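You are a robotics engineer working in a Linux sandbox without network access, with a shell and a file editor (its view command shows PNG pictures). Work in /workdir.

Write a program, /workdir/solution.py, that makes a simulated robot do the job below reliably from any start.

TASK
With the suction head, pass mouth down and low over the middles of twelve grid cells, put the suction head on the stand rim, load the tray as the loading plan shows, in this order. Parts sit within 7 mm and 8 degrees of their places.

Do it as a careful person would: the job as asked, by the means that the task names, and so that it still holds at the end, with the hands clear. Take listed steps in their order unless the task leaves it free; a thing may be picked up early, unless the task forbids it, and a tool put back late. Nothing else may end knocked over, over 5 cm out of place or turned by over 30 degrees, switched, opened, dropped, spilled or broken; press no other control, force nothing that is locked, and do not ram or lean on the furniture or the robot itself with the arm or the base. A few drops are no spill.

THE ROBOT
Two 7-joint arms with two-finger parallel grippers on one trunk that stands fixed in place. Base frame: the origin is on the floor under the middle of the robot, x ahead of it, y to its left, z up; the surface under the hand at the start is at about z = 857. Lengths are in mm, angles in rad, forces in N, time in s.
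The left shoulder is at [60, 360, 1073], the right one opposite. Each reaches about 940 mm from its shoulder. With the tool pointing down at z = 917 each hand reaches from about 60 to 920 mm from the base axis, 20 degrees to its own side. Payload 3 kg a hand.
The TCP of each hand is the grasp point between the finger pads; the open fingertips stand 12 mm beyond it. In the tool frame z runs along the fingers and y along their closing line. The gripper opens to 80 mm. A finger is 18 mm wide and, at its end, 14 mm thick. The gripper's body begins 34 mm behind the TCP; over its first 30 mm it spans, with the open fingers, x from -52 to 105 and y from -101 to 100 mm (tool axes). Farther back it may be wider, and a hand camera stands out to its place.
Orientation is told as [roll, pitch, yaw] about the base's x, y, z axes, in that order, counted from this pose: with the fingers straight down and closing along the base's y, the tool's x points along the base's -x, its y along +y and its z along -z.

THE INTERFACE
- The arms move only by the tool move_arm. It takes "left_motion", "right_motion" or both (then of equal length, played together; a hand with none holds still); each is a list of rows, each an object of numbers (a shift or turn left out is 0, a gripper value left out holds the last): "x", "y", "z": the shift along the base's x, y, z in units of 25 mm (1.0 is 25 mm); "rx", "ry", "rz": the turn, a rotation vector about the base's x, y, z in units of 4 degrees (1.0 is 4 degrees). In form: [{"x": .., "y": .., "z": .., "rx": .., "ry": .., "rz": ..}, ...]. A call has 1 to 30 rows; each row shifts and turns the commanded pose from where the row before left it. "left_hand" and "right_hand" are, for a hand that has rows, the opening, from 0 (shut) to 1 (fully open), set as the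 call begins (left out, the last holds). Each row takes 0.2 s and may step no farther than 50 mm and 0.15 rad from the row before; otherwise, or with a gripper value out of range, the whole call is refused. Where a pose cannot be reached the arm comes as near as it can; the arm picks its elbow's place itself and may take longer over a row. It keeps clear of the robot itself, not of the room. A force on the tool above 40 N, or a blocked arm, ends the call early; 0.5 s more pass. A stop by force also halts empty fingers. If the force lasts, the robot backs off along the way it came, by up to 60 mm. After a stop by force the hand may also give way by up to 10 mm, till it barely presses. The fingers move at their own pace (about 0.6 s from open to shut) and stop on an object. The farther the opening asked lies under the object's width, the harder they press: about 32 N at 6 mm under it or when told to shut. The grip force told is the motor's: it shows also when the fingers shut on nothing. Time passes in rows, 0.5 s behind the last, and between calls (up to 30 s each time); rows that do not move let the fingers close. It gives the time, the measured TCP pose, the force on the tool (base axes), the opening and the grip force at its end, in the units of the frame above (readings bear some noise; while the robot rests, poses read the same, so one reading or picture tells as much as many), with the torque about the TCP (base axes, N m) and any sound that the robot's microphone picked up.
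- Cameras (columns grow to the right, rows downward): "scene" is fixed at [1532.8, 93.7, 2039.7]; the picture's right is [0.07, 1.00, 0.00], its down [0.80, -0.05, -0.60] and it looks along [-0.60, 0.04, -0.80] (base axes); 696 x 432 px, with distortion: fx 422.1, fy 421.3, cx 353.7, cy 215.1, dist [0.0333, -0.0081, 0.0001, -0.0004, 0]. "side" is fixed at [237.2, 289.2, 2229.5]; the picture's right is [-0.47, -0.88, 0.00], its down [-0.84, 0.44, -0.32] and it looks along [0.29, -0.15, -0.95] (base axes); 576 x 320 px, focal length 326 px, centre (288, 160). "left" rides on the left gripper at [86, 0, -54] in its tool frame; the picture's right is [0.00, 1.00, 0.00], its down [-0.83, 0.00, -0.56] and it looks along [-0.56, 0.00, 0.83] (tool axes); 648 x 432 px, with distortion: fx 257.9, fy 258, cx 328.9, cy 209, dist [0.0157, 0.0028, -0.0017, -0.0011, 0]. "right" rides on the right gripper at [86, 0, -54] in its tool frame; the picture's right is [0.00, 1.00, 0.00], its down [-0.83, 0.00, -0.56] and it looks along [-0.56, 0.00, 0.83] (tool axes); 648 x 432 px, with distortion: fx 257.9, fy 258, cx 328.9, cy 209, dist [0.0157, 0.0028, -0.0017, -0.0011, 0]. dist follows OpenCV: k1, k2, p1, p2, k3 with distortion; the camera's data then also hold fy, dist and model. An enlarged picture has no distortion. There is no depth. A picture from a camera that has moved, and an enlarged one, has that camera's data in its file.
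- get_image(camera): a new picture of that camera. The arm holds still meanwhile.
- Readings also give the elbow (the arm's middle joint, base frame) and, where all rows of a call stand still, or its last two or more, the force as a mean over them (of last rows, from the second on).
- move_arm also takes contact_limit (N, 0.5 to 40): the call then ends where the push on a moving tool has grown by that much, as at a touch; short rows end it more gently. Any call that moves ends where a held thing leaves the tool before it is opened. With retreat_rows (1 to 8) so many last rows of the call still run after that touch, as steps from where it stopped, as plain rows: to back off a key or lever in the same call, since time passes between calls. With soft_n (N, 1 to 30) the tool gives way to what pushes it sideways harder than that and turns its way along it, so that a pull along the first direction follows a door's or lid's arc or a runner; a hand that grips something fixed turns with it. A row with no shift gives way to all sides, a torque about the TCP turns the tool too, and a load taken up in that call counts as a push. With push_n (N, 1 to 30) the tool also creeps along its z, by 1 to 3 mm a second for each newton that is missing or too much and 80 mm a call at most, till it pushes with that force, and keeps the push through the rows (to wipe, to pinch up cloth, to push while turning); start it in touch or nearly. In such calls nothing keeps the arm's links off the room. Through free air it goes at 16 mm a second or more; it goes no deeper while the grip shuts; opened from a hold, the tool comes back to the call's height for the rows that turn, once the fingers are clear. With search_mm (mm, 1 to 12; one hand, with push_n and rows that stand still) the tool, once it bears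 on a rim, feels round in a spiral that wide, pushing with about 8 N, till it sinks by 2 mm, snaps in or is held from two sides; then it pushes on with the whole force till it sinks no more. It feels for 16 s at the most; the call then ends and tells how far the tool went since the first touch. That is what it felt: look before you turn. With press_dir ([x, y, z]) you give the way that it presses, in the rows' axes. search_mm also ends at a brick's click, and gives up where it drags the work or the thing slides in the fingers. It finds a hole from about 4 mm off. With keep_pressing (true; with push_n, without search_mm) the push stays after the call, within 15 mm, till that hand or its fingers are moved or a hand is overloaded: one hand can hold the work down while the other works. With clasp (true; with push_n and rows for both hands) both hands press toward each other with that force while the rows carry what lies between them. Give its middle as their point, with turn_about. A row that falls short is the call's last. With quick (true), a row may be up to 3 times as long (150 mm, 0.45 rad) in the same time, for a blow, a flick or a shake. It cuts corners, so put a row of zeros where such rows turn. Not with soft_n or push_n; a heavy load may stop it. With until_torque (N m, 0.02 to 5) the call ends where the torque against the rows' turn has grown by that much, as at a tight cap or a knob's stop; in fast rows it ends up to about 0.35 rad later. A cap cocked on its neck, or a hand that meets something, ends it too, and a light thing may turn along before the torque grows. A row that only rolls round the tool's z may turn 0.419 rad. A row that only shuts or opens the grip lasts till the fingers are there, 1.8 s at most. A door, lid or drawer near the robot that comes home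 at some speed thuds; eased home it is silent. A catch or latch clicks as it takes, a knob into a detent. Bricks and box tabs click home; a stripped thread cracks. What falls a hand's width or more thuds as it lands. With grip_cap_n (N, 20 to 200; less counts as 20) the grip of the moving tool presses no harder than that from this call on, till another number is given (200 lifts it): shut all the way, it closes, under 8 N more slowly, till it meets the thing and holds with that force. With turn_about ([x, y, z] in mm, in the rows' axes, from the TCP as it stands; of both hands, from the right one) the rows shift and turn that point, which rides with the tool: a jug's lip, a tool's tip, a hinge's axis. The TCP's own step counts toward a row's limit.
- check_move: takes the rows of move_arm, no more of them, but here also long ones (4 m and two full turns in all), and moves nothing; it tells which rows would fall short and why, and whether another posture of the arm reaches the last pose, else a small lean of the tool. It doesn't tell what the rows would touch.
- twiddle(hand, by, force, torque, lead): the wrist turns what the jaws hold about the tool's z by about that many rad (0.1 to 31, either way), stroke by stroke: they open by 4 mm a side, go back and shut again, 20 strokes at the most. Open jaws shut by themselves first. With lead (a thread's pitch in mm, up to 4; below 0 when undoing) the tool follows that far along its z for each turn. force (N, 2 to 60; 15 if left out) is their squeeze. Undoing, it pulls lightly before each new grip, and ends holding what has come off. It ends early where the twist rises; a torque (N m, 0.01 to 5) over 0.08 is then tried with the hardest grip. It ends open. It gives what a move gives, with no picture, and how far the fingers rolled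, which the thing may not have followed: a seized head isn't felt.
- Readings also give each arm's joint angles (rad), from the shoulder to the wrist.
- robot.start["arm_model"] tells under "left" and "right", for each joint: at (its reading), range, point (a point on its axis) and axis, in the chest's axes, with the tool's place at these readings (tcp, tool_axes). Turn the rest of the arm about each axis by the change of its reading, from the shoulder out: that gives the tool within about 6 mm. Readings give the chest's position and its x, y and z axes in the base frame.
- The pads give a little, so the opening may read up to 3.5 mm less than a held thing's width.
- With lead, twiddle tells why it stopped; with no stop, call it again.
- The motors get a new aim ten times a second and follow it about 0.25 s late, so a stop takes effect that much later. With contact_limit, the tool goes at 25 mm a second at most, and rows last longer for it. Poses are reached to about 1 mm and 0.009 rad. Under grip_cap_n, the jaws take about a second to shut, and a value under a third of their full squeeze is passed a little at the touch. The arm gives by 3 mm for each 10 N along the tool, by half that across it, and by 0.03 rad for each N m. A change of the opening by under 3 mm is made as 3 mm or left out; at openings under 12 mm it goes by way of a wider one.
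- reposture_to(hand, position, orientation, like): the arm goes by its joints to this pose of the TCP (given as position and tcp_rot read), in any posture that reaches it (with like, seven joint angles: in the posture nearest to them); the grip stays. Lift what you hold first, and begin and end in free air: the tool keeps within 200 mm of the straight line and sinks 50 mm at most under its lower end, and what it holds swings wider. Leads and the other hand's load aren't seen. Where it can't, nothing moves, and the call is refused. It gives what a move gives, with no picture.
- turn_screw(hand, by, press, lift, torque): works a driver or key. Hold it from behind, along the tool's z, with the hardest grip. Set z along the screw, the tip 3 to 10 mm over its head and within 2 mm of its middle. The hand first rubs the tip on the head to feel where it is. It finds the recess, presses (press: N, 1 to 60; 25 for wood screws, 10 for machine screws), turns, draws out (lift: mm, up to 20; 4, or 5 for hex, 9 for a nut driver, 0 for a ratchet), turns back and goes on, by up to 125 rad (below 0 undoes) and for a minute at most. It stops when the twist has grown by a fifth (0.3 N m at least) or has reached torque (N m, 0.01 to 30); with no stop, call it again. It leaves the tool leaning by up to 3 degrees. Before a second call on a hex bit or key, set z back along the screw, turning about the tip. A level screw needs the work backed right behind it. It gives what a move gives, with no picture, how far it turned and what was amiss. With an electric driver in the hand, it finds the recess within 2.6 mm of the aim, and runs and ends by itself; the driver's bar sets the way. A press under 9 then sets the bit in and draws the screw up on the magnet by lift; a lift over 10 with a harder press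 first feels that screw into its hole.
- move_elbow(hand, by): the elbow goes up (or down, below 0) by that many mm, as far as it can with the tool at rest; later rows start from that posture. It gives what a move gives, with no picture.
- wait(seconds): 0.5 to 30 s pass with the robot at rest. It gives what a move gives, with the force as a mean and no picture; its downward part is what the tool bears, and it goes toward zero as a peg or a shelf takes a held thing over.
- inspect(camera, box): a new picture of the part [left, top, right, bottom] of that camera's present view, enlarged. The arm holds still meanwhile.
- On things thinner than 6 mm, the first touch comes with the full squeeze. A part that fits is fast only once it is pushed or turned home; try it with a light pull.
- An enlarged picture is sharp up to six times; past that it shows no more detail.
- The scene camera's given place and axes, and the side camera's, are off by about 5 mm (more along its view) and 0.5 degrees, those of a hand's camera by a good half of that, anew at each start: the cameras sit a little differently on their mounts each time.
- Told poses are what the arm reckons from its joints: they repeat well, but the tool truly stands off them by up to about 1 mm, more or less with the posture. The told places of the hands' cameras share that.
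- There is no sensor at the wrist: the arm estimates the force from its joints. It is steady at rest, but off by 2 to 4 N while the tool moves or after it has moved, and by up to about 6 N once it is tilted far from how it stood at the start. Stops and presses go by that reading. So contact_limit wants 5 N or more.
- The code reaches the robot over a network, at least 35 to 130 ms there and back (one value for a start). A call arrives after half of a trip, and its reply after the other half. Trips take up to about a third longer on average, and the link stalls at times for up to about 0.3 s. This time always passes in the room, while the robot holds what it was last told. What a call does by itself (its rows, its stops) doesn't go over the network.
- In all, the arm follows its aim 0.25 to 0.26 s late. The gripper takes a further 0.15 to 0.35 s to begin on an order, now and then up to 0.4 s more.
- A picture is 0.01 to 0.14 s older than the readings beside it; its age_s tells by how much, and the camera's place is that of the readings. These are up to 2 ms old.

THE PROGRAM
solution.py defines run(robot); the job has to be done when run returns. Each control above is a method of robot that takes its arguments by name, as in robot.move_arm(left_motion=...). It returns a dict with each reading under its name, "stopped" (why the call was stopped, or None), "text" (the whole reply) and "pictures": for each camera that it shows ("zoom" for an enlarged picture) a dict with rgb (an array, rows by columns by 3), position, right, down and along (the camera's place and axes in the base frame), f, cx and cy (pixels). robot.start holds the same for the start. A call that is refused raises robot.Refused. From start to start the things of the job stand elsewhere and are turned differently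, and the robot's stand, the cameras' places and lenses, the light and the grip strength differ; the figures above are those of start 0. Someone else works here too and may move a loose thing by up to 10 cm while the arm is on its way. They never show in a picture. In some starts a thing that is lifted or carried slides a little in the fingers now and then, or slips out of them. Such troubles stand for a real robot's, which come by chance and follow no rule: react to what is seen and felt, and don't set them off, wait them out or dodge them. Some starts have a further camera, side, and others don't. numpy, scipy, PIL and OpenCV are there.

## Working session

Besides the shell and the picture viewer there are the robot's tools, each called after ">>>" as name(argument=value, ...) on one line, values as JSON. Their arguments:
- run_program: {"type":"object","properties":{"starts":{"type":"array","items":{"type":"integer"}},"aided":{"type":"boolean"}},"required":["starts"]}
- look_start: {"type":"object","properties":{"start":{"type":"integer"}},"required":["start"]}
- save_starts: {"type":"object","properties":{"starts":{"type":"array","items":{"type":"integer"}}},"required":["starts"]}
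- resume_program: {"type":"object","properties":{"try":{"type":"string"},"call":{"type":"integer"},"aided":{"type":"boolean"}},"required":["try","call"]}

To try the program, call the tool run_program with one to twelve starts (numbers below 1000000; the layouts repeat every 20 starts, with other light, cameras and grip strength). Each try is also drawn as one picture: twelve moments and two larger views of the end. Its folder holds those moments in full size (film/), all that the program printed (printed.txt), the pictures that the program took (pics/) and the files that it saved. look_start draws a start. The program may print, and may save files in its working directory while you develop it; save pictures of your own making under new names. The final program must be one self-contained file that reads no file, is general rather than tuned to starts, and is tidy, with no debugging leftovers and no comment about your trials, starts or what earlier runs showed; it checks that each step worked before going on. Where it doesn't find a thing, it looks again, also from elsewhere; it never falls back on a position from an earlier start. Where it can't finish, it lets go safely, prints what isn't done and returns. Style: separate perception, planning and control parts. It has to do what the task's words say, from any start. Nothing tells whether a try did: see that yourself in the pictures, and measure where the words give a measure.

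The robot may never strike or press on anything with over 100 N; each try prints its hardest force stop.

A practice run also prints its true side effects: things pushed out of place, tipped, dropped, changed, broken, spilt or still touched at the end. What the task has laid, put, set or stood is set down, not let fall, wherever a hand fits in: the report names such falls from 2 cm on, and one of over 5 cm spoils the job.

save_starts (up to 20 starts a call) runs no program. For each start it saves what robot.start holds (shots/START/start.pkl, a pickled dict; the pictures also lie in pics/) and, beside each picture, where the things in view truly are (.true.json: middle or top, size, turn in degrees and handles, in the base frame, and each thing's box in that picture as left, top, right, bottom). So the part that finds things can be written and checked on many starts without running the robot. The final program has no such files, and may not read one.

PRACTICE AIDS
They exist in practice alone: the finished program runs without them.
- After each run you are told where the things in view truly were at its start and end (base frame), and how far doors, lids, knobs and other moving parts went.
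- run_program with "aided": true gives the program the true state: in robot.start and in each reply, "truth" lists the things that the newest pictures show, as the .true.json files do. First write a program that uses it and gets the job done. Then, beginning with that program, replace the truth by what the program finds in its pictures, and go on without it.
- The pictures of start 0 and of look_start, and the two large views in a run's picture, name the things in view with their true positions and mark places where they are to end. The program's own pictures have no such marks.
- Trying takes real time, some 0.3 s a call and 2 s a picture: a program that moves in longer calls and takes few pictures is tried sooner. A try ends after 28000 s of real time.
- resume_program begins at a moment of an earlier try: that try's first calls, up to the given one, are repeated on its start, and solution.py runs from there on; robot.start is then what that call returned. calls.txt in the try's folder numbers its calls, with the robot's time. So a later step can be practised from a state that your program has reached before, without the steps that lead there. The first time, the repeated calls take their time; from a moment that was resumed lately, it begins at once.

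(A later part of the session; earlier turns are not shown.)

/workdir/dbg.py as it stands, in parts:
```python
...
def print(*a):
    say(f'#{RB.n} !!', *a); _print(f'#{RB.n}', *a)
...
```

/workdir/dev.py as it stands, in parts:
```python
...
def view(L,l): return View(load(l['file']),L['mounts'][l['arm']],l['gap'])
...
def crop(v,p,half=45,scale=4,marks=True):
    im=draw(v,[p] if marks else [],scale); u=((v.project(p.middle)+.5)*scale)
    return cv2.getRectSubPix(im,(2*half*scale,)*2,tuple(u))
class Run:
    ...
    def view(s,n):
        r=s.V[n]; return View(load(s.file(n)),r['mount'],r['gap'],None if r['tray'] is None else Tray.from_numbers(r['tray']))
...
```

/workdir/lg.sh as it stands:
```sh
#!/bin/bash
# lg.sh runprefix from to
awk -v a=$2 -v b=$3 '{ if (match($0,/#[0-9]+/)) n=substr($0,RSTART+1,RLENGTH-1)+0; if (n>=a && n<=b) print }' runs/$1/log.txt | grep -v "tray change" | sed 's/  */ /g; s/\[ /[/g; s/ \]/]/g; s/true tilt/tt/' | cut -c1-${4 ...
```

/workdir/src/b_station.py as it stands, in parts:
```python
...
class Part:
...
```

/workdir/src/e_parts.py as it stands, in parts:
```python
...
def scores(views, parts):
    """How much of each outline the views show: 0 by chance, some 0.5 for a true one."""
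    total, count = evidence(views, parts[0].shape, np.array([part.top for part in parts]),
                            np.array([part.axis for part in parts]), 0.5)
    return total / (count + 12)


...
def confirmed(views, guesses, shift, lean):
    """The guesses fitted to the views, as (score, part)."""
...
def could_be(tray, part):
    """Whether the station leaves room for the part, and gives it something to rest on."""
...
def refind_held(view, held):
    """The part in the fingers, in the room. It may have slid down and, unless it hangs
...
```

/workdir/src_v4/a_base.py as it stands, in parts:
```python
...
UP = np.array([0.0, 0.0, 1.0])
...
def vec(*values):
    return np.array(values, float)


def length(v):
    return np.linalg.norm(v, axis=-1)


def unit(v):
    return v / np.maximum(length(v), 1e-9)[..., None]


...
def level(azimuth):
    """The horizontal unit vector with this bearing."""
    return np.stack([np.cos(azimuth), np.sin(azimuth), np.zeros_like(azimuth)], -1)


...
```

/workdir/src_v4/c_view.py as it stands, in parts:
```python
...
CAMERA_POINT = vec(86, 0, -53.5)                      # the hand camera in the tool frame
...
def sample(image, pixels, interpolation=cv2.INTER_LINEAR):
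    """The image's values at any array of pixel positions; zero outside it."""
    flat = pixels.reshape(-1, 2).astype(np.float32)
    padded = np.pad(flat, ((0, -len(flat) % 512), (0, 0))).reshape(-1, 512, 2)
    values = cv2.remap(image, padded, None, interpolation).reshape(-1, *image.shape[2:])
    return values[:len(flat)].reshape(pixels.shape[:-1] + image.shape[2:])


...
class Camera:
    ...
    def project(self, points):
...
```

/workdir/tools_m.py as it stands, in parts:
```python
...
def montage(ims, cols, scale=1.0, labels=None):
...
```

```bash
cd /workdir; cat src/a_base.py src/b_station.py; cat t61.py; cat dev.py
```

```text
"""Sweeps a cell grid with a suction head, then loads the tray after its plan.

Lengths are in mm and angles in rad, in the robot's base frame unless said otherwise.
"""
from collections import Counter
from contextlib import suppress
from dataclasses import dataclass, replace
from itertools import product

import cv2
import numpy as np
from scipy import ndimage, sparse
from scipy.sparse.csgraph import dijkstra
from scipy.spatial.transform import Rotation

UP = np.array([0.0, 0.0, 1.0])


class Trouble(Exception):
    """A step could not be done."""


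# =============================================================================
# Geometry
# =============================================================================

def vec(*values):
    return np.array(values, float)


def length(v):
    return np.linalg.norm(v, axis=-1)


def unit(v):
    return v / np.maximum(length(v), 1e-9)[..., None]


def dot(a, b):
    return (a * b).sum(-1)


def turn(rotvec):
    return Rotation.from_rotvec(rotvec).as_matrix()


def level(azimuth):
    """The horizontal unit vector with this bearing."""
    return np.stack([np.cos(azimuth), np.sin(azimuth), np.zeros_like(azimuth)], -1)


def bearing(v):
    return np.arctan2(v[..., 1], v[..., 0])


def crosswise(axes):
    """Two unit vectors square to each axis and to each other."""
    first = unit(np.cross(axes, vec(0.62, 0.45, 0.64)))
    return first, np.cross(axes, first)


def lattice(*axes):
    """All combinations of the given values, one in each row."""
    return np.stack(np.meshgrid(*axes, indexing="ij"), -1).reshape(-1, len(axes)).astype(float)


def at_height(point, z):
    return vec(point[0], point[1], z)


def tool_axes(azimuth, tilt):
    """Axes (columns) of a tool that leans by tilt towards azimuth, its camera on that side."""
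    azimuth, tilt = np.broadcast_arrays(np.asarray(azimuth, float), np.asarray(tilt, float))
    ahead, cos, sin = level(azimuth), np.cos(tilt)[..., None], np.sin(tilt)[..., None]
    return np.stack([cos * ahead + sin * UP, np.cross(ahead, UP), sin * ahead - cos * UP], -1)


@dataclass
class Pose:
    """A tool pose with a level closing line. The azimuth runs on past a full turn."""
    point: np.ndarray
    azimuth: float
    tilt: float

    @property
    def axes(self):
        return tool_axes(self.azimuth, self.tilt)

    def shifted(self, by):
        return replace(self, point=self.point + by)

# =============================================================================
# What is known beforehand: the gripper, the parts, the tray and its station
# =============================================================================

# One finger in the tool frame, y counted from the face of its pad.
FINGER_PIECES = (lattice((-10, 10), (-1, 15.5), (-7, 11.5)),
                 np.r_[lattice((-10, 10), (7, 17), (-5,)), lattice((-12, 12), (11, 28), (-25,))],
                 lattice((-12, 12), (2, 28), (-25, -38)))
PAD_EDGES = np.array([[(8.55, 9.55, -3), (8.55, 9.4, 8)], [(6, 8.1, -5.4), (-6, 8.1, -5.4)],
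                      [(8.55, 3, 10.1), (8.55, 8.5, 10.1)], [(-8.5, 3, -5.4), (-8.5, 7, -5.4)]])
FULL_GAP = 80.0


@dataclass(frozen=True)
class Shape:
    """A turned thing. Profile and rings (its sharp edges) are (radius, height over its foot)."""
    profile: tuple
    rings: tuple
    grip_width: float
    grip_depth: float
    reversible: bool = False
    black: bool = False

    @property
    def height(self):
        return self.profile[-1][1]

    @property
    def radius(self):
        return max(radius for radius, _ in self.profile)


BLANK = Shape(profile=((17.5, 0), (17.5, 59), (16.9, 60)), rings=((17.5, 0.6), (17.2, 59.6)),
              grip_width=35, grip_depth=2, reversible=True)
BUSH = Shape(profile=((17.5, 0), (17.5, 35.8), (13, 39.5), (13, 57), (12.4, 58)),
             rings=((17.5, 0.6), (17.5, 24.3), (17.5, 35.8), (13.1, 39.7), (12.8, 57.4), (6, 58.3)),
             grip_width=26, grip_depth=1)
HEAD = Shape(profile=((26.5, 0), (27.7, 2), (27.3, 5), (21.5, 15), (14.8, 27), (13.1, 38), (13.5, 49.2),
                      (28.3, 49.3), (28.3, 59), (28.1, 60)),
             rings=((27.5, 0.6), (28.3, 49.3), (28.2, 59.6), (6.1, 64.6)),
             grip_width=56.5, grip_depth=3, black=True)
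SHAPES = {"aluminium blank": BLANK, "brass blank": BLANK, "bush": BUSH, "ringed bush": BUSH,
          "suction head": HEAD}


@dataclass(eq=False)
class Part:
    kind: str
    top: np.ndarray
    axis: np.ndarray

    @property
    def shape(self):
        return SHAPES[self.kind]

    @property
    def foot(self):
        return self.top - self.shape.height * self.axis

    @property
    def middle(self):
        return (self.top + self.foot) / 2

    @property
    def spine(self):
        return np.linspace(self.top, self.foot, 7)[1::2]

    @property
    def lean(self):
        return np.arccos(np.clip(self.axis[2], -1, 1))

    @property
    def bottom(self):
        return min(self.top[2], self.foot[2]) - self.shape.radius * np.sin(self.lean)

    def in_tool(self, point, axes):
        return Part(self.kind, (self.top - point) @ axes, self.axis @ axes)

    def in_room(self, point, axes):
        return Part(self.kind, point + axes @ self.top, axes @ self.axis)

    def move_to(self, other):
        self.top, self.axis = other.top, other.axis


# The station is drawn in the tray's frame: origin on top of the grid's middle, x away from
# the robot. Cells are (row from the front edge, column from the left).
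CELLS = [(row, column) for row in range(6) for column in range(4)]
NEST_CELLS = [cell for cell in CELLS if cell[1] >= 2]
CELL_PITCH, CELL_HALF = vec(65.84, 64.39), vec(28.7, 28.5)
HOLE_PITCH, HOLE_RADIUS = vec(67.45, 65.0), 18.6
FLOOR, NEST, GUTTER, PLATE = -45.0, -35.0, -13.0, -7.0                 # heights
RAIL, RIM, BENCH, CARRIER = 6.0, 20.0, 30.0, 43.0
# Areas are (x from, x to, y from, y to); boxes add (z from, z to).
GRID_AREA = (-224, 224, -145, 147)
PLATE_AREA = (-305, 280, -205, 205)                                    # round the grid
WELL_AREA = (-335, 330, -228, 228)                                     # between the rims
STAND_AREA = (-335, 400, -315, 315)
RIM_AREAS = ((-335, 400, -315, -230), (-335, 400, 230, 315))
BENCH_AREAS = ((-560, -335, -1000, 1000), (-560, 0, 315, 1000), (0, 110, 365, 1000),
               (-560, -228, -1000, -315), (-560, 115, -1000, -600))
CARRIER_AREAS = ((-260, 0, 340, 530), (-330, -60, -810, -610))
HOME_AREAS = {BLANK: (-440, 130, 290, 700), BUSH: (-540, 10, -820, -540), HEAD: (-270, 130, -330, -110)}
STATION_AREA = (-560, 260, -900, 900)
SPARE_AREA = (-470, -385, -520, 260)                                   # bare bench
OPEN_LEVELS = ([(BENCH + 1, area) for area in BENCH_AREAS] + [(RIM, area) for area in RIM_AREAS]
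               + [(CARRIER, area) for area in CARRIER_AREAS])
LEVELS = OPEN_LEVELS + [(1, WELL_AREA), (GUTTER + 2, WELL_AREA), (NEST, GRID_AREA), (FLOOR, GRID_AREA)]
HEAD_REST = vec(48, -273, RIM)
FURNITURE = np.array([(-184, 13, 641, 801, 0, 72),                     # gauge: base
                      (-93, 1, 657, 700, 177, 197),                    # gauge: handle
                      (-150, 12, 682, 756, 100, 245),                  # gauge: carriage and dial
                      (-45, -9, 704, 740, 0, 330),                     # gauge: column
                      (-230, 110, 825, 990, 0, 480),                   # press
                      (155, 205, 635, 695, -100, 330),                 # post of the plan board
                      (-88, 85, -940, -712, 0, 108),                   # deburrer
                      (-28, 90, -712, -600, 0, 66),                    # socket and cable
                      (10, 75, -680, -625, 0, 88),                     # plug
                      (-395, -150, -990, -800, 0, 58)], float)         # scale
BOARD_MIDDLE, BOARD_AXES = vec(175, 658, 320), turn(0.32 * UP) @ turn(vec(0, 0.42, 0))
BOARD_BOX = vec(-10, 25, -195, 195, -160, 165)                         # the plan board, in its own axes


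def inside(points, area, margin=0.0):
    x, y = points[..., 0], points[..., 1]
    return ((x > area[0] + margin) & (x < area[1] - margin)
            & (y > area[2] + margin) & (y < area[3] - margin))


def distance_from(box, points):
    return length(np.maximum(np.maximum(box[0::2] - points, points - box[1::2]), 0))


def overlap(a, b):
    return max(a[0], b[0]), min(a[1], b[1]), max(a[2], b[2]), min(a[3], b[3])


def widened(area, margin):
    return np.add(area[:4], (-margin, margin, -margin, margin))


@dataclass
class Tray:
    """Where the grid is, and how far its two loose nest plates sit off their places."""
    centre: np.ndarray
    yaw: float
    nests: np.ndarray

    @classmethod
    def from_numbers(cls, numbers):
        return cls(numbers[:3], numbers[3] / 1000, numbers[4:8].reshape(2, 2))

    @property
    def numbers(self):
        return np.r_[self.centre, self.yaw * 1000, self.nests.ravel()]

    @property
    def axes(self):
        return turn(self.yaw * UP)

    def world(self, points):
        return self.centre + points @ self.axes.T

    def local(self, points):
        return (points - self.centre) @ self.axes

    def middles(self, cells):
        rows, columns = np.array(cells).T
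        return self.world(np.c_[np.c_[rows - 2.5, 1.5 - columns] * CELL_PITCH, 0 * rows])

    def holes(self, cells):
        rows, columns = np.array(cells).T
        plates = np.c_[3 * (rows // 3) - 1.5, 0 * rows - 1] * CELL_PITCH + self.nests[rows // 3]
        within = np.c_[rows % 3 - 1, 2.5 - columns] * HOLE_PITCH
        return self.world(np.c_[plates + within, 0 * rows + FLOOR])

    def seat(self, cell):
        """Where the foot of a part belongs in this cell."""
        return self.holes([cell])[0] if cell in NEST_CELLS else self.middles([cell])[0] + FLOOR * UP

    def open_above(self, points, margin):
        """Whether the grid has an opening over these points."""
        local = self.local(points)[..., :2]
        off = (local % CELL_PITCH) - CELL_PITCH / 2
        return (abs(off) < CELL_HALF - margin).all(-1) & (abs(local) < CELL_PITCH * (3, 2)).all(-1)

    def hides(self, points, eye):
        """Whether the grid or its nests may be in the way from the eye to these points."""
        depth = self.centre[2] - points[..., 2]
        if depth.max() <= 0:
            return depth > 0
        sight = eye - points
        at_grid = points + sight * (depth / sight[..., 2])[..., None]
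        below = (depth > 0) & inside(self.local(at_grid), GRID_AREA)
        return below & ((depth > 2 - NEST) | ~self.open_above(at_grid, 0))
from dev import *
R=Run('027_start3'); ns=[n for n in R.V if 158<n<=197]; print(ns)
T=R.V[197]['truth']; T=[t for t in (T['things'] if isinstance(T,dict) else T) if 'bush' in t.get('name','')]
print(T[0].keys()); print([ (t['centre'],t.get('tilt'),t.get('axis')) for t in T])
c=vec(*min(T,key=lambda t:length(vec(*t['centre'])-vec(650,-130,850)))['centre'])
p=Part('bush',c+29*UP,UP)
ims=[crop(R.view(n),p,60,3,False) for n in ns if R.view(n).sees(c[None])[0]][:12]
cv2.imwrite('v/a.png',montage(ims,4))
import glob,pickle,time,sys,json
for f in sorted(glob.glob('src/[a-h]_*.py')): exec(compile(open(f).read(),f,'exec'))
from tools_m import load,montage
import tools_m
np.set_printoptions(precision=1,suppress=True,linewidth=200)
def dataset(d):
    L=pickle.load(open(d+'/log.pkl','rb')); fs=[f for f in sorted(glob.glob(d+'/pics/*.png')) if '/000' not in f]
    for l,f in zip(L['log'],fs): l['file']=f
    return L
def view(L,l): return View(load(l['file']),L['mounts'][l['arm']],l['gap'])
def draw(v,parts,scale=1,col=(0,0,255)):
    im=cv2.resize(v.rgb[:,:,::-1].astype(np.uint8),None,fx=scale,fy=scale,interpolation=cv2.INTER_CUBIC)
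    for p in parts:
        P,T,S=outline(p.shape,p.top[None],p.axis[None],v)
        for u in (v.project(P[0][S[0]])+.5)*scale:
            if abs(u).max()<1e4: cv2.circle(im,tuple(np.round(u*8).astype(int)),6,col,-1,cv2.LINE_AA,3)
    return im
def crop(v,p,half=45,scale=4,marks=True):
    im=draw(v,[p] if marks else [],scale); u=((v.project(p.middle)+.5)*scale)
    return cv2.getRectSubPix(im,(2*half*scale,)*2,tuple(u))
class Run:
    def __init__(s,d):
        s.d=glob.glob('runs/'+d+'*')[0] if not d.startswith('runs') else d; s.V={v['n']:v for v in pickle.load(open(s.d+'/views.pkl','rb'))}
    def file(s,n):
        fs=sorted([f for f in glob.glob(s.d+'/pics/*.png') if '/000' not in f],key=lambda f:int(f.split('/')[-1].split('_')[0]))
        return fs[[k for k in s.V if k].index(n)]
    def view(s,n):
        r=s.V[n]; return View(load(s.file(n)),r['mount'],r['gap'],None if r['tray'] is None else Tray.from_numbers(r['tray']))
    def parts(s,n): return [Part(*p) for p in s.V[n]['parts']]
    def near(s,n,p): return min(s.parts(n),key=lambda q:length(q.top-vec(*p)))
    def held(s,n):
        v=s.view(n); return Part(*s.V[n]['held']).in_room(v.tool_point,v.tool_axes)
```

```bash
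cd /workdir; cat src/c_view.py; cat dbg.py; ls runs | tail -40
```

```text
# =============================================================================
# Perception: pictures and their edges
# =============================================================================

CAMERA_POINT = vec(86, 0, -53.5)                      # the hand camera in the tool frame
CAMERA_AXES = np.array([[0, 1, 0], [-0.8268, 0, -0.5625], [-0.5625, 0, 0.8268]]).T


def sample(image, pixels, interpolation=cv2.INTER_LINEAR):
    """The image's values at any array of pixel positions; zero outside it."""
    flat = pixels.reshape(-1, 2).astype(np.float32)
    padded = np.pad(flat, ((0, -len(flat) % 512), (0, 0))).reshape(-1, 512, 2)
    values = cv2.remap(image, padded, None, interpolation).reshape(-1, *image.shape[2:])
    return values[:len(flat)].reshape(pixels.shape[:-1] + image.shape[2:])


def blurred(image, sigma):
    return cv2.GaussianBlur(image, (0, 0), sigma)


def slopes(image):
    return [cv2.Scharr(image, -1, *way, scale=1 / 32) for way in ((1, 0), (0, 1))]


class Camera:
    """A hand camera at one moment: its lens, its place, and the tool that it rides on."""

    def __init__(self, picture, error):
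        self.focal = vec(picture["f"], picture.get("fy", picture["f"]))
        self.centre = vec(picture["cx"], picture["cy"]) - 0.5
        self.dist = picture.get("dist", (0, 0, 0, 0, 0))
        told = np.array([picture[k] for k in ("right", "down", "along")], float).T
        self.told = Rotation.from_matrix(told).as_matrix(), vec(*picture["position"])
        self.tool_axes = self.told[0] @ CAMERA_AXES.T
        self.tool_point = self.told[1] - self.tool_axes @ CAMERA_POINT
        self.mount(error)

    def mount(self, error):
        """Corrects the told place by a turn (mrad) and a shift, both in the camera's axes."""
        self.axes = self.told[0] @ turn(error[:3] / 1000)
        self.origin = self.told[1] + self.told[0] @ error[3:]

    def project(self, points):
        local = (points - self.origin) @ self.axes
        x, y = np.clip(np.moveaxis(local[..., :2] / np.maximum(local[..., 2:], 1e-3), -1, 0), -3, 3)
        k1, k2, p1, p2, k3 = self.dist
        r2 = x * x + y * y
        radial = 1 + r2 * (k1 + r2 * (k2 + r2 * k3))
        bent = np.stack([x * radial + 2 * p1 * x * y + p2 * (r2 + 2 * x * x),
                         y * radial + 2 * p2 * x * y + p1 * (r2 + 2 * y * y)], -1)
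        return np.where(local[..., 2:] > 10, bent * self.focal + self.centre, -1e4)

    def from_tool(self, points):
        return self.tool_point + points @ self.tool_axes.T


class View(Camera):
    """A picture with its edges, and a mask of where the hand does not hide the scene."""

    def __init__(self, picture, error, gap, tray=None):
        super().__init__(picture, error)
        self.gap, self.tray = gap, tray
        self.rgb = np.asarray(picture["rgb"], np.float32)
        fine = blurred(self.rgb, 0.9)
        self.slopes = slopes(fine)
        du, dv = slopes(fine - blurred(self.rgb, 3.0))
        energy = dot(du, du) + dot(dv, dv)
        self.noise = np.sqrt(np.percentile(energy, 30)) + 0.05
        scale = np.maximum(energy, 1.3 * blurred(energy, 2.0)) + (2.5 * self.noise) ** 2
        # The edges' direction as a doubled angle, of about unit length on a crisp edge.
        self.grains = {0: np.dstack([dot(du, du) - dot(dv, dv), 2 * dot(du, dv)]) / scale[..., None]}
        self.mask_hand()

    def mask_hand(self):
        self.clear = np.zeros(self.rgb.shape[:2], np.float32)
        self.clear[4:-4, 4:-4] = 1
        for side in (-1, 1):
            for piece in FINGER_PIECES:
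                self.hide(self.from_tool((piece + vec(0, self.gap / 2, 0)) * vec(1, side, 1)))
        self.hide(self.from_tool(lattice((-30, 32), (-60, 60), (-35, -40))))

    def hide(self, points):
        hull = cv2.convexHull(self.project(points).round().astype(np.int32))
        cv2.fillConvexPoly(self.clear, hull, 0.0)

    def hide_part(self, part):
        corners = lattice((-1, 1), (-1, 1), (0, 1)) * vec(part.shape.radius, part.shape.radius, part.shape.height)
        self.hide(part.foot + corners @ np.array([*crosswise(part.axis), part.axis]))

    def sees(self, points):
        return sample(self.clear, self.project(points)) > 0.5

    def trace(self, points, tangents):
        """The pixels of points on a line, and the line's normals in the picture."""
        pixels = self.project(points)
        along = unit(self.project(points + tangents) - pixels)
        return pixels, along[..., ::-1] * vec(1, -1)

    def grain(self, slack):
        """The edges' directions, smeared by about this many pixels."""
        slack = round(2 * slack) / 2
        if slack not in self.grains:
            self.grains[slack] = blurred(self.grains[0], slack) * float(np.hypot(1, slack))
        return self.grains[slack]

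    def support(self, points, tangents, slack=0.0):
        """How well (0 to 1) the picture shows an edge at each point, whether the point is in
        view, and the edge's direction as a complex number of doubled angle."""
        pixels, normals = self.trace(points, tangents)
        c, s = np.moveaxis(sample(self.grain(slack), pixels), -1, 0)
        direction = (normals[..., 0] + 1j * normals[..., 1]) ** 2
        agreement = c * direction.real + s * direction.imag
        return np.clip(2 * agreement - np.hypot(c, s), 0, 1), sample(self.clear, pixels) > 0.5, direction

    def find_edges(self, points, tangents, reach, polarity=0):
        """Looks across a line for its edge, within reach (mm). With polarity 1, only for one
        that is brighter to the left of the line. Gives pixels, normals and weights."""
        pixels, normals = self.trace(points, tangents)
        span = 1.0 + reach * self.focal[0] / length(points - self.origin)
        steps = np.linspace(-1, 1, 41)
        probes = pixels[:, None] + normals[:, None] * (span[:, None] * steps)[..., None]
        du, dv = (sample(slope, probes, cv2.INTER_CUBIC) for slope in self.slopes)
        u, v = normals[:, None, :1], normals[:, None, 1:]
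        across, along = du * u + dv * v, du * v - dv * u
        strength = polarity * across.sum(-1) / np.sqrt(3) if polarity else length(across)
        peak = (strength >= np.roll(strength, 1, 1)) & (strength >= np.roll(strength, -1, 1))
        peak &= (strength > 2.5 * length(along)) & (abs(steps) < 1)
        worth = np.where(peak, np.maximum(strength - 2 * self.noise, 0), 0)
        best = (np.sqrt(worth) * (1 - 0.6 * steps ** 2)).argmax(1)
        rows = np.arange(len(points))
        return probes[rows, best], normals, worth[rows, best] / (worth[rows, best] + 3 * self.noise)


def fit_edges(model, guess, prior, spread, reaches):
    """Adjusts a model's numbers till its lines lie on the pictures' edges.

    model(numbers) lists (view, points, tangents, usable, polarity); prior and spread tell
    what is known of the numbers beforehand. Gives the numbers, and for each entry of the
    list the share of its usable points that found their edge.
    """
    numbers, spread = np.array(guess, float), np.asarray(spread, float)
    for reach in reaches:
        lines = model(numbers)
        found = [view.find_edges(points, tangents, reach, polarity) for view, points, tangents, _, polarity in lines]
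        pixels, normals, weights = (np.concatenate(part) for part in zip(*found))
        weights = weights * np.concatenate([line[3] for line in lines])

        def offsets(entries):
            return dot(np.concatenate([view.project(points) for view, points, *_ in entries]) - pixels, normals)

        base = offsets(lines)
        gains = np.stack([(offsets(model(numbers + 0.01 * probe)) - base) / 0.01 for probe in np.diag(spread)], 1)
        change = np.zeros(len(numbers))
        for tolerance in np.geomspace(1 + reach, 0.4 + reach / 4, 6):
            trust = (weights / 0.7) ** 2 / (1 + ((base + gains @ change) / tolerance) ** 2) ** 1.5
            change = -np.linalg.solve(gains.T @ (trust[:, None] * gains) + np.eye(len(numbers)),
                                      gains.T @ (trust * base) + (numbers - prior) / spread)
        numbers = numbers + change * spread
    fitting = np.split((weights > 0.2) & (abs(base + gains @ change) < 1.2), np.cumsum([len(f[0]) for f in found]))
    return numbers, [fits.sum() / max(line[3].sum(), 1) for fits, line in zip(fitting, lines)]



# ---------------------------------------------------------------- development trace
import pickle, time
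np.set_printoptions(precision=1, suppress=True, linewidth=220)
LOG, VIEWS = [], []
def say(*a):
    LOG.append(' '.join(str(x) for x in a)); open('log.txt', 'a').write(LOG[-1] + '\n')
_run = run
class Rec:
    def __init__(s, robot):
        s.r = robot; s.start = robot.start; s.Refused = robot.Refused; s.n = 0; s.truth = None; s.t = 0
    def __getattr__(s, name):
        f = getattr(s.r, name)
        def g(**k):
            r = f(**k); s.n += 1; s.last = r
            if name in ('get_image', 'inspect'): s.truth = r.get('truth')
            else: s.t = r.get('time_s', s.t)
            if r.get('stopped'): say(f'  #{s.n} STOP', str(r['stopped'])[:130])
            for line in str(r.get('text', '')).split('\n'):
                if name == 'move_arm' and ('reach' in line or 'short' in line or ('sound' in line.lower())): say(f'  #{s.n} TEXT', line[:140])
            return r
        return g
def err(part):
    T = RB.truth
    if not T: return ''
    T = [t for t in (T['things'] if isinstance(T, dict) else T) if 'centre' in t]
    t = min(T, key=lambda t: length(np.array(t['centre']) - part.middle))
    return f"err{part.middle - t['centre']} true tilt {t.get('tilt')}"
def desc(p): return f'{p.kind[:5]} top{p.top} lean {np.degrees(p.lean):.0f}'
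def wrap(cls, name, before=None, after=None):
    f = getattr(cls, name) if isinstance(cls, type) else cls[name]
    def g(*a, **k):
        if before: before(*a, **k)
        r = f(*a, **k)
        if after: after(r, *a, **k)
        return r
    if isinstance(cls, type): setattr(cls, name, g)
    else: cls[name] = g
def _view(v, arm, picture):
    VIEWS.append(dict(n=RB.n, arm=arm.name, gap=arm.gap, mount=arm.mount.copy(), tray=arm.tray and arm.tray.numbers, held=arm.held and (arm.held.kind, arm.held.top, arm.held.axis),
                      parts=[(p.kind, p.top, p.axis) for p in JOB[0].parts], truth=RB.truth, q=arm.reading[arm.name + '_joint angles'], elbow=arm.reading[arm.name + '_elbow']))
JOB = []
wrap(Lookout, '__init__', lambda s, r: JOB.append(s))
wrap(Arm, 'view_of', None, _view)
wrap(Lookout, 'calibrate', None, lambda r, s, arm: say(f'#{RB.n} cal {arm.name} {arm.mount} tray {arm.tray.numbers}'))
wrap(Lookout, 'read_plan', None, lambda r, s: say('plan', ' '.join(f'{c[0]}{c[1]}{k[:2]}' for c, k in r.items())))
wrap(globals(), 'find_parts', None, lambda r, views, kind, tray, area, lean, known, *a, **k: say(f'#{RB.n} find {kind[:5]} {np.round(area)} lean {lean:.2f}:', '; '.join(f'{desc(p)} s{m:.2f}' for m, p in r)))
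wrap(Lookout, 'examine', None, lambda r, s, part: say(f'  #{RB.n} EXAMINE {desc(r[1])} s{r[0]:.2f} {err(r[1])}'))
wrap(globals(), 'remeasure', None, lambda r, views, part: say(f'  #{RB.n} remeasure {desc(r[1])} s{r[0]:.2f} {err(r[1])}'))
Q = lambda arm: np.array(arm.reading[arm.name + '_joint angles'])
wrap(Arm, 'untwist', lambda arm, pose: say(f'  #{RB.n} untwist {arm.name} from {Q(arm)}'), lambda r, arm, pose: say(f'      to {Q(arm)} off {length(arm.pose.point - pose.point):.0f}'))
wrap(Handler, 'pick', lambda s, arm, part, grip: say(f'#{RB.n} t{RB.t:.0f} PICK {arm.name} {desc(part)} tilt {grip.pose.tilt:.2f} swing {arm.limb.swing(grip.pose):.1f} hold {hold_of(grip.held):.2f} cost {grip.cost:.1f}'))
wrap(globals(), 'refind', None, lambda r, view, part, *a: r is None and say(f'  #{RB.n} refind failed {desc(part)} s{scores([view], [part])[0]:.2f}'))
wrap(Lookout, 'review', None, lambda r, s, arm, part: say(f'  #{RB.n} review {desc(part)} {err(part)}'))
def _hold(v, s, arm):
    p = arm.held.in_room(arm.pose.point, arm.axes); v2 = v.clear; v.mask_hand(); sc = scores([v], [p])[0]; v.clear = v2
    say(f'  #{RB.n} hold {hold_of(arm.held):.2f} side {np.degrees(arm.held.axis[1]):.1f} top{arm.held.top} s{sc:.2f} gap {arm.gap:.1f} foot{arm.tray.local(p.foot)} lean {np.degrees(p.lean):.0f} q3 {arm.reading[arm.name + "_joint angles"][2]:.1f} {err(p)}')
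wrap(Handler, 'check_hold', None, _hold)
wrap(globals(), 'measure_tray', None, lambda r, views, tray, filled=None, **k: filled is not None and say(f'      tray change {r[0].numbers - tray.numbers} share {r[1]:.2f}'))
wrap(Handler, 'insert', lambda s, arm, part, cell, az: say(f'  #{RB.n} INSERT {cell} seat{arm.tray.local(arm.tray.seat(cell))}'))
wrap(Handler, 'set_down', lambda s, arm, part, pl: say(f'  #{RB.n} SET at {pl.spot} tilt {pl.pose.tilt:.2f}'))
wrap(Handler, 'release', None, lambda r, s, arm, part, spot: say(f'  #{RB.n} released off{part.top - spot - part.shape.height * UP} lean {np.degrees(part.lean):.0f} {err(part)}'))
wrap(globals(), 'changed_spots', None, lambda r, a, b, tray: say(f'#{RB.n} changes', '; '.join(f'{m:.2f} {tray.local(p)[:2]}' for m, p in r), 'cpu', int(time.process_time())))
def _found(r, s, kind):
    p = s.parts[-1]; say(f'#{RB.n} CHANGED -> {desc(p)} at{s.tray.local(p.middle)} axis{(p.axis * 10)} {err(p)} cpu {time.process_time():.0f}')
wrap(Lookout, 'search_changes', None, _found)
DROPS = 2
if DROPS:
    _carry, _survey, dropped = Handler.carry, Job.survey, Counter()
    def survey(s):
        _survey(s); s.swept = s.head_rests = True; s.rng = np.random.default_rng(int(s.tray.centre[0] * 1000) % 9973)
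    def carry(s, arm, part, goal):
        last = dropped['last']; dropped['last'] = 0
        if part.shape is HEAD or last == len(s.loaded) + 1 or abs(goal.tilt - arm.pose.tilt) > 0.3:
            dropped['last'] = last; return _carry(s, arm, part, goal)
        dropped['last'] = len(s.loaded) + 1
        path = plan_carry(arm.limb, arm.tray, s.others(part), arm.held, arm.pose, goal)
        k = int(len(path) * s.rng.uniform(0.35, 0.93))
        if DROPS == 2:
            within = inside(arm.tray.local(path[:, :3]), WELL_AREA, s.rng.uniform(25, 75))
            k = max(int(within.argmax()) + 1, 2) if within.any() else k
        arm.follow(path[:k], s.CARRY_STEP)
        held, arm.held = arm.held, None
        step = unit((path[min(k + 2, len(path) - 1)] - path[k - 1])[:3] * vec(1, 1, 0)) * 1.1
        if DROPS == 2: step = turn(s.rng.choice([0, 1.4, -1.4, 1.4, -1.4]) * UP) @ step * s.rng.uniform(0.4, 1)
        arm.send([dict(x=-step[0], y=-step[1])] * 2 + [{}], arm.pose.azimuth)
        arm.send([dict(x=step[0], y=step[1])] * 3, arm.pose.azimuth, **{f'{arm.name}_hand': (held.shape.grip_width + 12) / 80})
        say(f'#{RB.n} TEST DROP at {arm.tray.local(arm.pose.point)}')
        raise Dropped(arm, held.in_room(arm.pose.point, arm.axes))
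    if DROPS == 2:
        _search = Lookout.search
        def search(s, kinds, areas):
            if s.stand_views and len(areas) > 1 and inside(vec(np.mean(areas[0][:2]), np.mean(areas[0][2:])), WELL_AREA, -20):
                n = len(s.parts); s.search_changes(kinds[0])
                if len(s.parts) > n: return
                areas = areas[:1]
            _search(s, kinds, areas)
        Lookout.search = search
        _next = Job.next_move
        Job.next_move = lambda s, tries: (say('ENOUGH') or 1 / 0) if len(s.loaded) >= 7 or RB.t > 1700 else _next(s, tries)
    Handler.carry, Job.survey, Job.audit = carry, survey, lambda s: None
_print = print
def print(*a):
    say(f'#{RB.n} !!', *a); _print(f'#{RB.n}', *a)
def run(robot):
    global RB
    RB = Rec(robot); t0 = time.process_time()
    try:
        _run(RB)
    except ZeroDivisionError:
        pass
    except Exception:
        import traceback; print(traceback.format_exc()[-900:])
    finally:
        say(f'end t{RB.t:.0f} calls {RB.n} cpu {time.process_time() - t0:.0f}')
        open('log.txt', 'w').write('\n'.join(LOG)); pickle.dump(VIEWS, open('views.pkl', 'wb'))
020_start45
020_start47
020_start48
020_start51
021_start44
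021_start46
021_start49
021_start50
021_start52
021_start56
021_start58
022_start1078
022_start2000
022_start3003
022_start4013
022_start5014
022_start6015
022_start7017
022_start8019
023_start7017
023_start9004
024_start10001
024_start11002
024_start12005
024_start13006
024_start14007
024_start15008
025_start16009
025_start17010
025_start18011
025_start19012
025_start20016
025_start21018
026_start10
026_start16
026_start18
026_start3
027_start10
027_start16
027_start3
```

```bash
cd /workdir; ./lg.sh 027_start3 140 260 220; cat > t62.py <<'E'
from dev import *
R=Run('027_start3')
for n in (162,164,166,193,195,197):
    T=R.V[n]['truth']; T=[t for t in (T['things'] if isinstance(T,dict) else T) if 'bush' in t.get('name','')]
    t=min(T,key=lambda t:length(vec(*t['centre'])-vec(650,-130,850))); print(n,t)
E
python t62.py
```

```text
 #140 hold 0.54 side 0.1 top[1. -0. -0.7] s0.46 gap 25.3 foot[-364.1 -608.3 53.9] lean 0 q3 -0.1 err[0.7 -0.5 -2.] tt 0
 #140 INSERT (3, 2) seat[30.7 -30.2 -45.]
#144 TEST DROP at [-118. -165.9 70.5]
#144 !! the bush slipped out
 #148 untwist left from [0.9 0.4 -0.4 1.5 0. 1.1 -2.5]
 to [0.6 0.4 -0. 1.5 -0.1 1.1 -2.4] off 1
#158 changes 0.73 [-149. -179.]; 0.27 [-205. 7.]; 0.17 [-235. 189.] cpu 148
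#166 find bush [-175. -123. -205. -153.] lean 0.00: 
#166 find bush [-175. -123. -205. -153.] lean 0.50: 
#166 find bush [-175. -123. -205. -153.] lean 1.00: 
#166 find bush [-175. -123. -205. -153.] lean 1.57: bush top[641.1 -153.9 844.5] lean 87 s0.16
#173 find bush [-231. -179. -19. 33.] lean 0.00: 
#173 find bush [-231. -179. -19. 33.] lean 0.50: 
#173 find bush [-231. -179. -19. 33.] lean 1.00: 
#173 find bush [-231. -179. -19. 33.] lean 1.57: bush top[625.2 68.8 855.] lean 90 s0.13
#173 CHANGED -> bush top[641.1 -153.9 844.5] lean 87 at[-151.1 -175.4 4.] axis[-3.8 -9.3 0.5] err[3. 5. -10.9] tt 80 cpu 220
#173 t497 PICK left bush top[641.1 -153.9 844.5] lean 87 tilt 0.20 swing 2.3 hold -1.32 cost 24.3
 #176 refind failed bush top[641.1 -153.9 844.5] lean 87 s-0.02
 #176 review bush top[641.1 -153.9 844.5] lean 87 err[3. 5. -10.9] tt 80
 #178 refind failed bush top[641.1 -153.9 844.5] lean 87 s0.04
 #178 review bush top[641.1 -153.9 844.5] lean 87 err[3. 5. -10.9] tt 80
#181 !! the bush is not where it was
#190 changes 0.70 [-153. -179.]; 0.11 [-201. -3.]; 0.07 [13. -109.] cpu 222
#197 find bush [-179. -127. -205. -153.] lean 0.00: 
#197 find bush [-179. -127. -205. -153.] lean 0.50: 
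#197 find bush [-179. -127. -205. -153.] lean 1.00: 
#197 find bush [-179. -127. -205. -153.] lean 1.57: 
#197 CHANGED -> bush top[833.5 -47.6 852.2] lean 0 at[30.4 -95.6 -16.] axis[-0. -0. 10.] err[0.6 -0.5 -0.8] tt 0 cpu 257
#205 find bush [-276. -26. -300. -50.] lean 0.00: 
#205 find bush [-276. -26. -300. -50.] lean 1.57: 
#205 find bush [-276. -26. -300. -50.] lean 0.50: 
#205 find bush [-276. -26. -300. -50.] lean 1.00: 
#205 t616 PICK left alumi top[755. 387.9 929.6] lean 0 tilt 0.50 swing 0.0 hold 0.50 cost 0.0
 #209 review alumi top[754.4 387.9 929.7] lean 0 err[0.4 0.9 -0.3] tt 0
 #211 review alumi top[754.9 387.8 929.9] lean 0 err[0.7 0.8 -0.1] tt 0
 #214 hold 0.51 side 0.1 top[1.2 0.1 -1.8] s0.39 gap 34.4 foot[-47.6 338.3 54.2] lean 1 q3 -0.2 err[0.8 0.5 0.4] tt 1
 #214 INSERT (2, 3) seat[-30.9 -95.5 -45.]
 #216 hold 0.51 side 0.3 top[1.3 0. -1.9] s0.41 gap 34.4 foot[-73.8 -70.6 11.1] lean 0 q3 -0.1 err[0.7 0.7 0.3] tt 1
 #219 hold 0.50 side 0.1 top[1.5 -0. -2.] s0.46 gap 34.4 foot[-30.6 -96.4 -40.5] lean 0 q3 -0.1 err[1.1 0.9 0.7] tt 0
 #223 released off[0.4 -0.6 0.] lean 0 err[0.4 0.9 1.2] tt 0
#223 t682 PICK left alumi top[828.1 451.1 929.7] lean 0 tilt 0.50 swing 0.0 hold 0.50 cost 0.4
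 #226 review alumi top[827.7 450.7 929.8] lean 0 err[0.8 0.8 -0.2] tt 0
 #228 review alumi top[827.6 450.8 930.2] lean 1 err[0.3 0.8 0.2] tt 0
 #231 hold 0.51 side -0.2 top[1.5 -0.1 -2.] s0.36 gap 34.4 foot[25.6 399.8 54.2] lean 0 q3 -0.2 err[0.8 1.4 0.4] tt 0
 #231 INSERT (2, 2) seat[-30.9 -30.9 -45.]
#234 TEST DROP at [-53.8 192.1 89.]
#234 !! the aluminium blank slipped out
#244 changes 0.71 [-91. 143.]; 0.70 [-153. -179.]; 0.70 [-87. 183.] cpu 463
#250 find alumi [-117. -65. 117. 169.] lean 0.00: alumi top[693.2 192.7 864.2] lean 17 s0.13
#250 find alumi [-117. -65. 117. 169.] lean 0.50: 
#250 find alumi [-117. -65. 117. 169.] lean 1.00: alumi top[718.5 183.9 862.1] lean 74 s0.47; alumi top[709.4 210. 835.1] lean 57 s0.16
#250 find alumi [-117. -65. 117. 169.] lean 1.57: alumi top[713.7 241.7 846.3] lean 105 s0.42
#257 find alumi [-179. -127. -205. -153.] lean 0.00: 
#257 find alumi [-179. -127. -205. -153.] lean 0.50: 
#257 find alumi [-179. -127. -205. -153.] lean 1.00: alumi top[668.8 -103.4 871.7] lean 67 s0.16
#257 find alumi [-179. -127. -205. -153.] lean 1.57: alumi top[654.7 -99.7 845.5] lean 76 s0.19; alumi top[669.1 -98.6 865.3] lean 76 s0.13
162 {'name': 'machined bush', 'centre': [649.0, -132.0, 854.0], 'size': [35.0, 35.0, 58.0], 'yaw': 168.0, 'tilt': 80, 'foot_top_z': [825.0, 883.0]}
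164 {'name': 'machined bush', 'centre': [649.0, -132.0, 854.0], 'size': [35.0, 35.0, 58.0], 'yaw': 168.0, 'tilt': 80, 'foot_top_z': [825.0, 883.0]}
166 {'name': 'machined bush', 'centre': [649.0, -132.0, 854.0], 'size': [35.0, 35.0, 58.0], 'yaw': 168.0, 'tilt': 80, 'foot_top_z': [825.0, 883.0]}
193 {'name': 'machined bush', 'centre': [649.0, -128.0, 847.0], 'size': [35.0, 35.0, 58.0], 'yaw': 180.0, 'tilt': 101, 'foot_top_z': [818.0, 876.0]}
195 {'name': 'machined bush', 'centre': [649.0, -128.0, 847.0], 'size': [35.0, 35.0, 58.0], 'yaw': 180.0, 'tilt': 101, 'foot_top_z': [818.0, 876.0]}
197 {'name': 'machined bush', 'centre': [649.0, -128.0, 847.0], 'size': [35.0, 35.0, 58.0], 'yaw': 180.0, 'tilt': 101, 'foot_top_z': [818.0, 876.0]}
```

```bash
cd /workdir; cat > t63.py <<'E'
from dev import *
R=Run('027_start3')
ims=[]
for n,c in ((162,(649,-132,854)),(164,(649,-132,854)),(166,(649,-132,854)),(193,(649,-128,847)),(195,(649,-128,847)),(197,(649,-128,847))):
    v=R.view(n); best=None
    tilt=np.radians(80 if n<170 else 101)
    c=vec(*c)
    fits=[]
    for az in np.arange(0,6.28,0.15):
        ax=np.sin(tilt)*level(az)+np.cos(tilt)*UP
        fits.append(Part('bush',c+29*ax,ax))
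    vs=[R.view(k) for k in ((162,164,166) if n<170 else (193,195,197))]
    s=scores(vs,fits); p=fits[s.argmax()]
    m,q=confirmed(vs,[p],vec(2,2,2),0.08)[0]
    print(n,np.round(s.max(),2),p.axis*10,'->',np.round(m,2),q.middle,q.axis*10, np.round([scores([w],[q])[0] for w in vs],2)*100, could_be(v.tray,q))
    ims.append(crop(v,q,60,4,True))
cv2.imwrite('v/a.png',montage(ims,3))
E
python t63.py
```

```text
162 0.17 [-3.5 -9.2  1.7] -> 0.29 [ 649.7 -132.4  853.2] [-3.6 -9.1  1.9] [33. 25. 17.] True
164 0.17 [-3.5 -9.2  1.7] -> 0.29 [ 649.7 -132.4  853.2] [-3.6 -9.1  1.9] [33. 25. 17.] True
166 0.17 [-3.5 -9.2  1.7] -> 0.29 [ 649.7 -132.4  853.2] [-3.6 -9.1  1.9] [33. 25. 17.] True
193 0.12 [-0.6 -9.8 -1.9] -> 0.24 [ 650.7 -128.5  845.8] [-1.1 -9.8 -1.8] [25. 22. 18.] True
195 0.12 [-0.6 -9.8 -1.9] -> 0.24 [ 650.7 -128.5  845.8] [-1.1 -9.8 -1.8] [25. 22. 18.] True
197 0.12 [-0.6 -9.8 -1.9] -> 0.24 [ 650.7 -128.5  845.8] [-1.1 -9.8 -1.8] [25. 22. 18.] True
```

View /workdir/v/a.png

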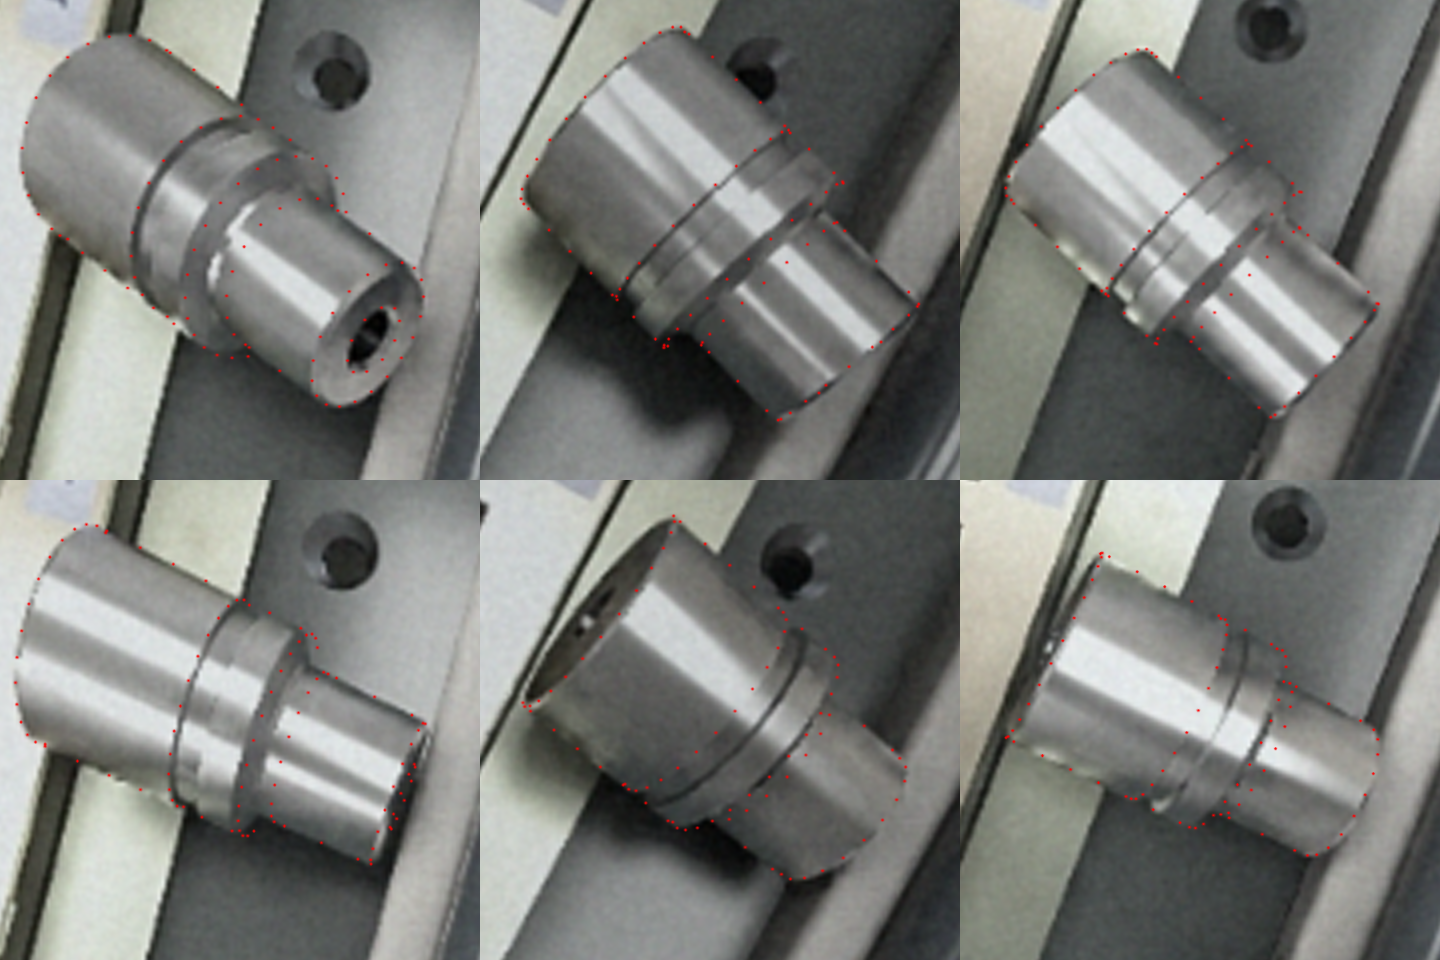

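```bash
cd /workdir; cat > t64.py <<'E'
from dev import *
R=Run('027_start3')
P={1:Part('bush',vec(649.7,-132.4,853.2)+29*unit(vec(-3.6,-9.1,1.9)),unit(vec(-3.6,-9.1,1.9))),2:Part('bush',vec(650.7,-128.5,845.8)+29*unit(vec(-1.1,-9.8,-1.8)),unit(vec(-1.1,-9.8,-1.8)))}
rows=[]
for n in (162,164,166,193,195,197):
    v=R.view(n); p=P[1 if n<170 else 2]
    vs=[R.view(k) for k in ((162,164,166) if n<170 else (193,195,197))]
    p=confirmed(vs,[p],vec(1,1,1),0.03)[0][1]
    sight=v.origin-p.middle; f=unit(sight-(sight@p.axis)*p.axis); s=np.cross(p.axis,f)
    hs=np.arange(-4,62,0.1); out=[]
    for r in (17.5,13):
        an=np.linspace(-1.3,1.3,110)[:,None]
        pts=p.foot+hs[None,:,None]*p.axis+r*(np.cos(an)*f+np.sin(an)*s)[:,None]
        im=sample(v.rgb,v.project(pts),cv2.INTER_CUBIC).clip(0,255).astype(np.uint8)[:,:,::-1].copy()
        for h in range(0,61,5): cv2.line(im,(int((h+4)*10),0),(int((h+4)*10),8 if h%10 else 16),(0,0,255),1)
        out.append(im)
    rows.append(np.hstack(out)); print(n,np.degrees(np.arccos(unit(sight)@p.axis)))
cv2.imwrite('v/a.png',np.vstack(rows))
E
python t64.py
```

```text
162 53.930095286604114
164 84.11245428613715
166 83.83694137532281
193 77.02895832616639
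195 107.736274741809
197 102.10321581715945
```

View /workdir/v/a.png

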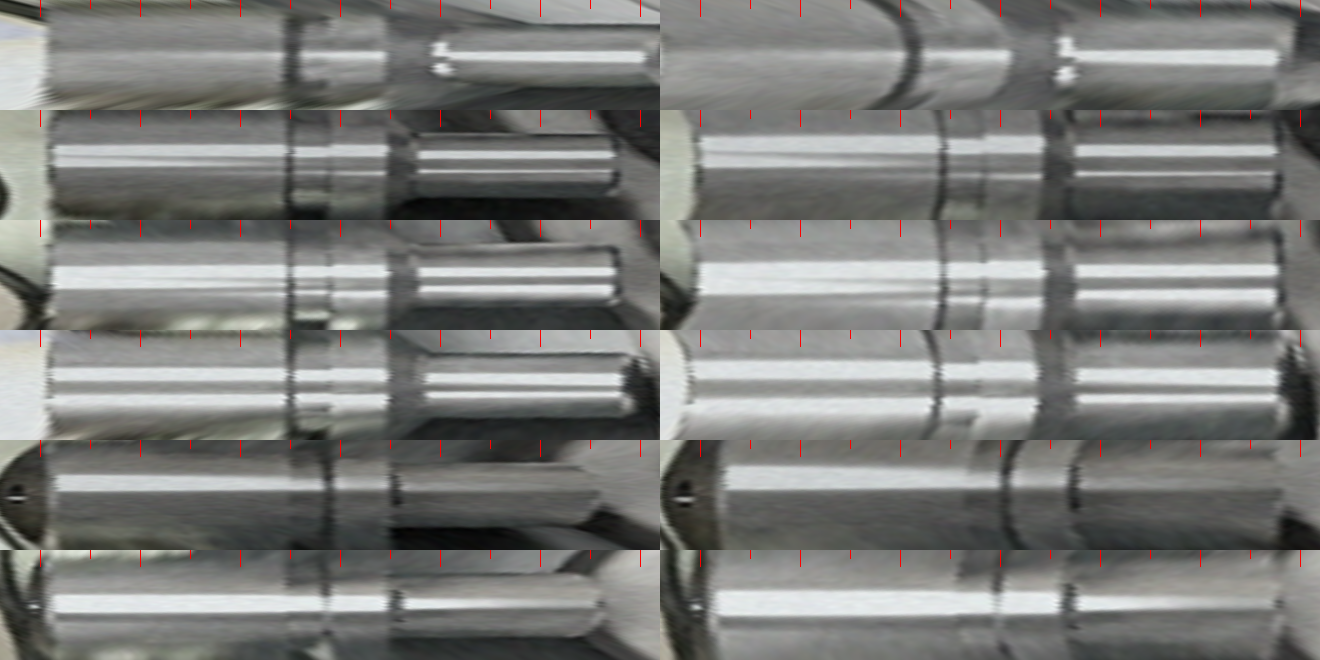

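```bash
cd /workdir; cat > t65.py <<'E'
from dev import *
import os
rows=[]
def strip(v,p):
    sight=v.origin-p.middle; f=unit(sight-(sight@p.axis)*p.axis); s=np.cross(p.axis,f)
    hs=np.arange(-4,62,0.1); out=[]
    for r in (17.5,13):
        an=np.linspace(-1.3,1.3,60)[:,None]
        pts=p.foot+hs[None,:,None]*p.axis+r*(np.cos(an)*f+np.sin(an)*s)[:,None]
        im=sample(v.rgb,v.project(pts),cv2.INTER_CUBIC).clip(0,255).astype(np.uint8)[:,:,::-1].copy()
        for h in range(0,61,5): cv2.line(im,(int((h+4)*10),0),(int((h+4)*10),8 if h%10 else 16),(0,0,255),1)
        out.append(im)
    return np.hstack(out),np.degrees(np.arccos(unit(sight)@p.axis))
ds=[d for d in sorted(glob.glob('runs/02[0-7]*')) if os.path.exists(d+'/views.pkl')]
for d in ds:
    R=Run(d); best=None
    for n,r in R.V.items():
        if r['held'] and 'bush' in r['held'][0]:
            h=Part(*r['held']); sight=CAMERA_POINT-h.middle; a=np.degrees(np.arccos(unit(sight)@h.axis))
            if best is None or abs(a-90)<best[0]: best=(abs(a-90),n)
    if best:
        n=best[1]; v=R.view(n); p=refind_held(v,Part(*R.V[n]['held'])); im,a=strip(v,p); print(d,n,p.kind,int(a)); rows.append(im)
cv2.imwrite('v/a.png',np.vstack(rows[:16]))
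E
python t65.py
```

```text
runs/020_start41 128 bush 27
runs/020_start42 128 bush 22
runs/020_start45 165 bush 22
runs/020_start47 151 bush 24
runs/020_start48 147 bush 24
runs/020_start51 127 bush 25
runs/021_start44 132 bush 24
runs/021_start46 129 bush 23
runs/021_start49 126 bush 24
runs/021_start50 123 bush 24
runs/021_start52 133 bush 22
runs/021_start56 128 bush 24
runs/021_start58 117 bush 24
runs/023_start7017 106 bush 24
runs/023_start9004 148 bush 22
runs/026_start18 548 bush 23
runs/027_start10 415 bush 22
runs/027_start16 177 bush 26
runs/027_start3 534 bush 23
```

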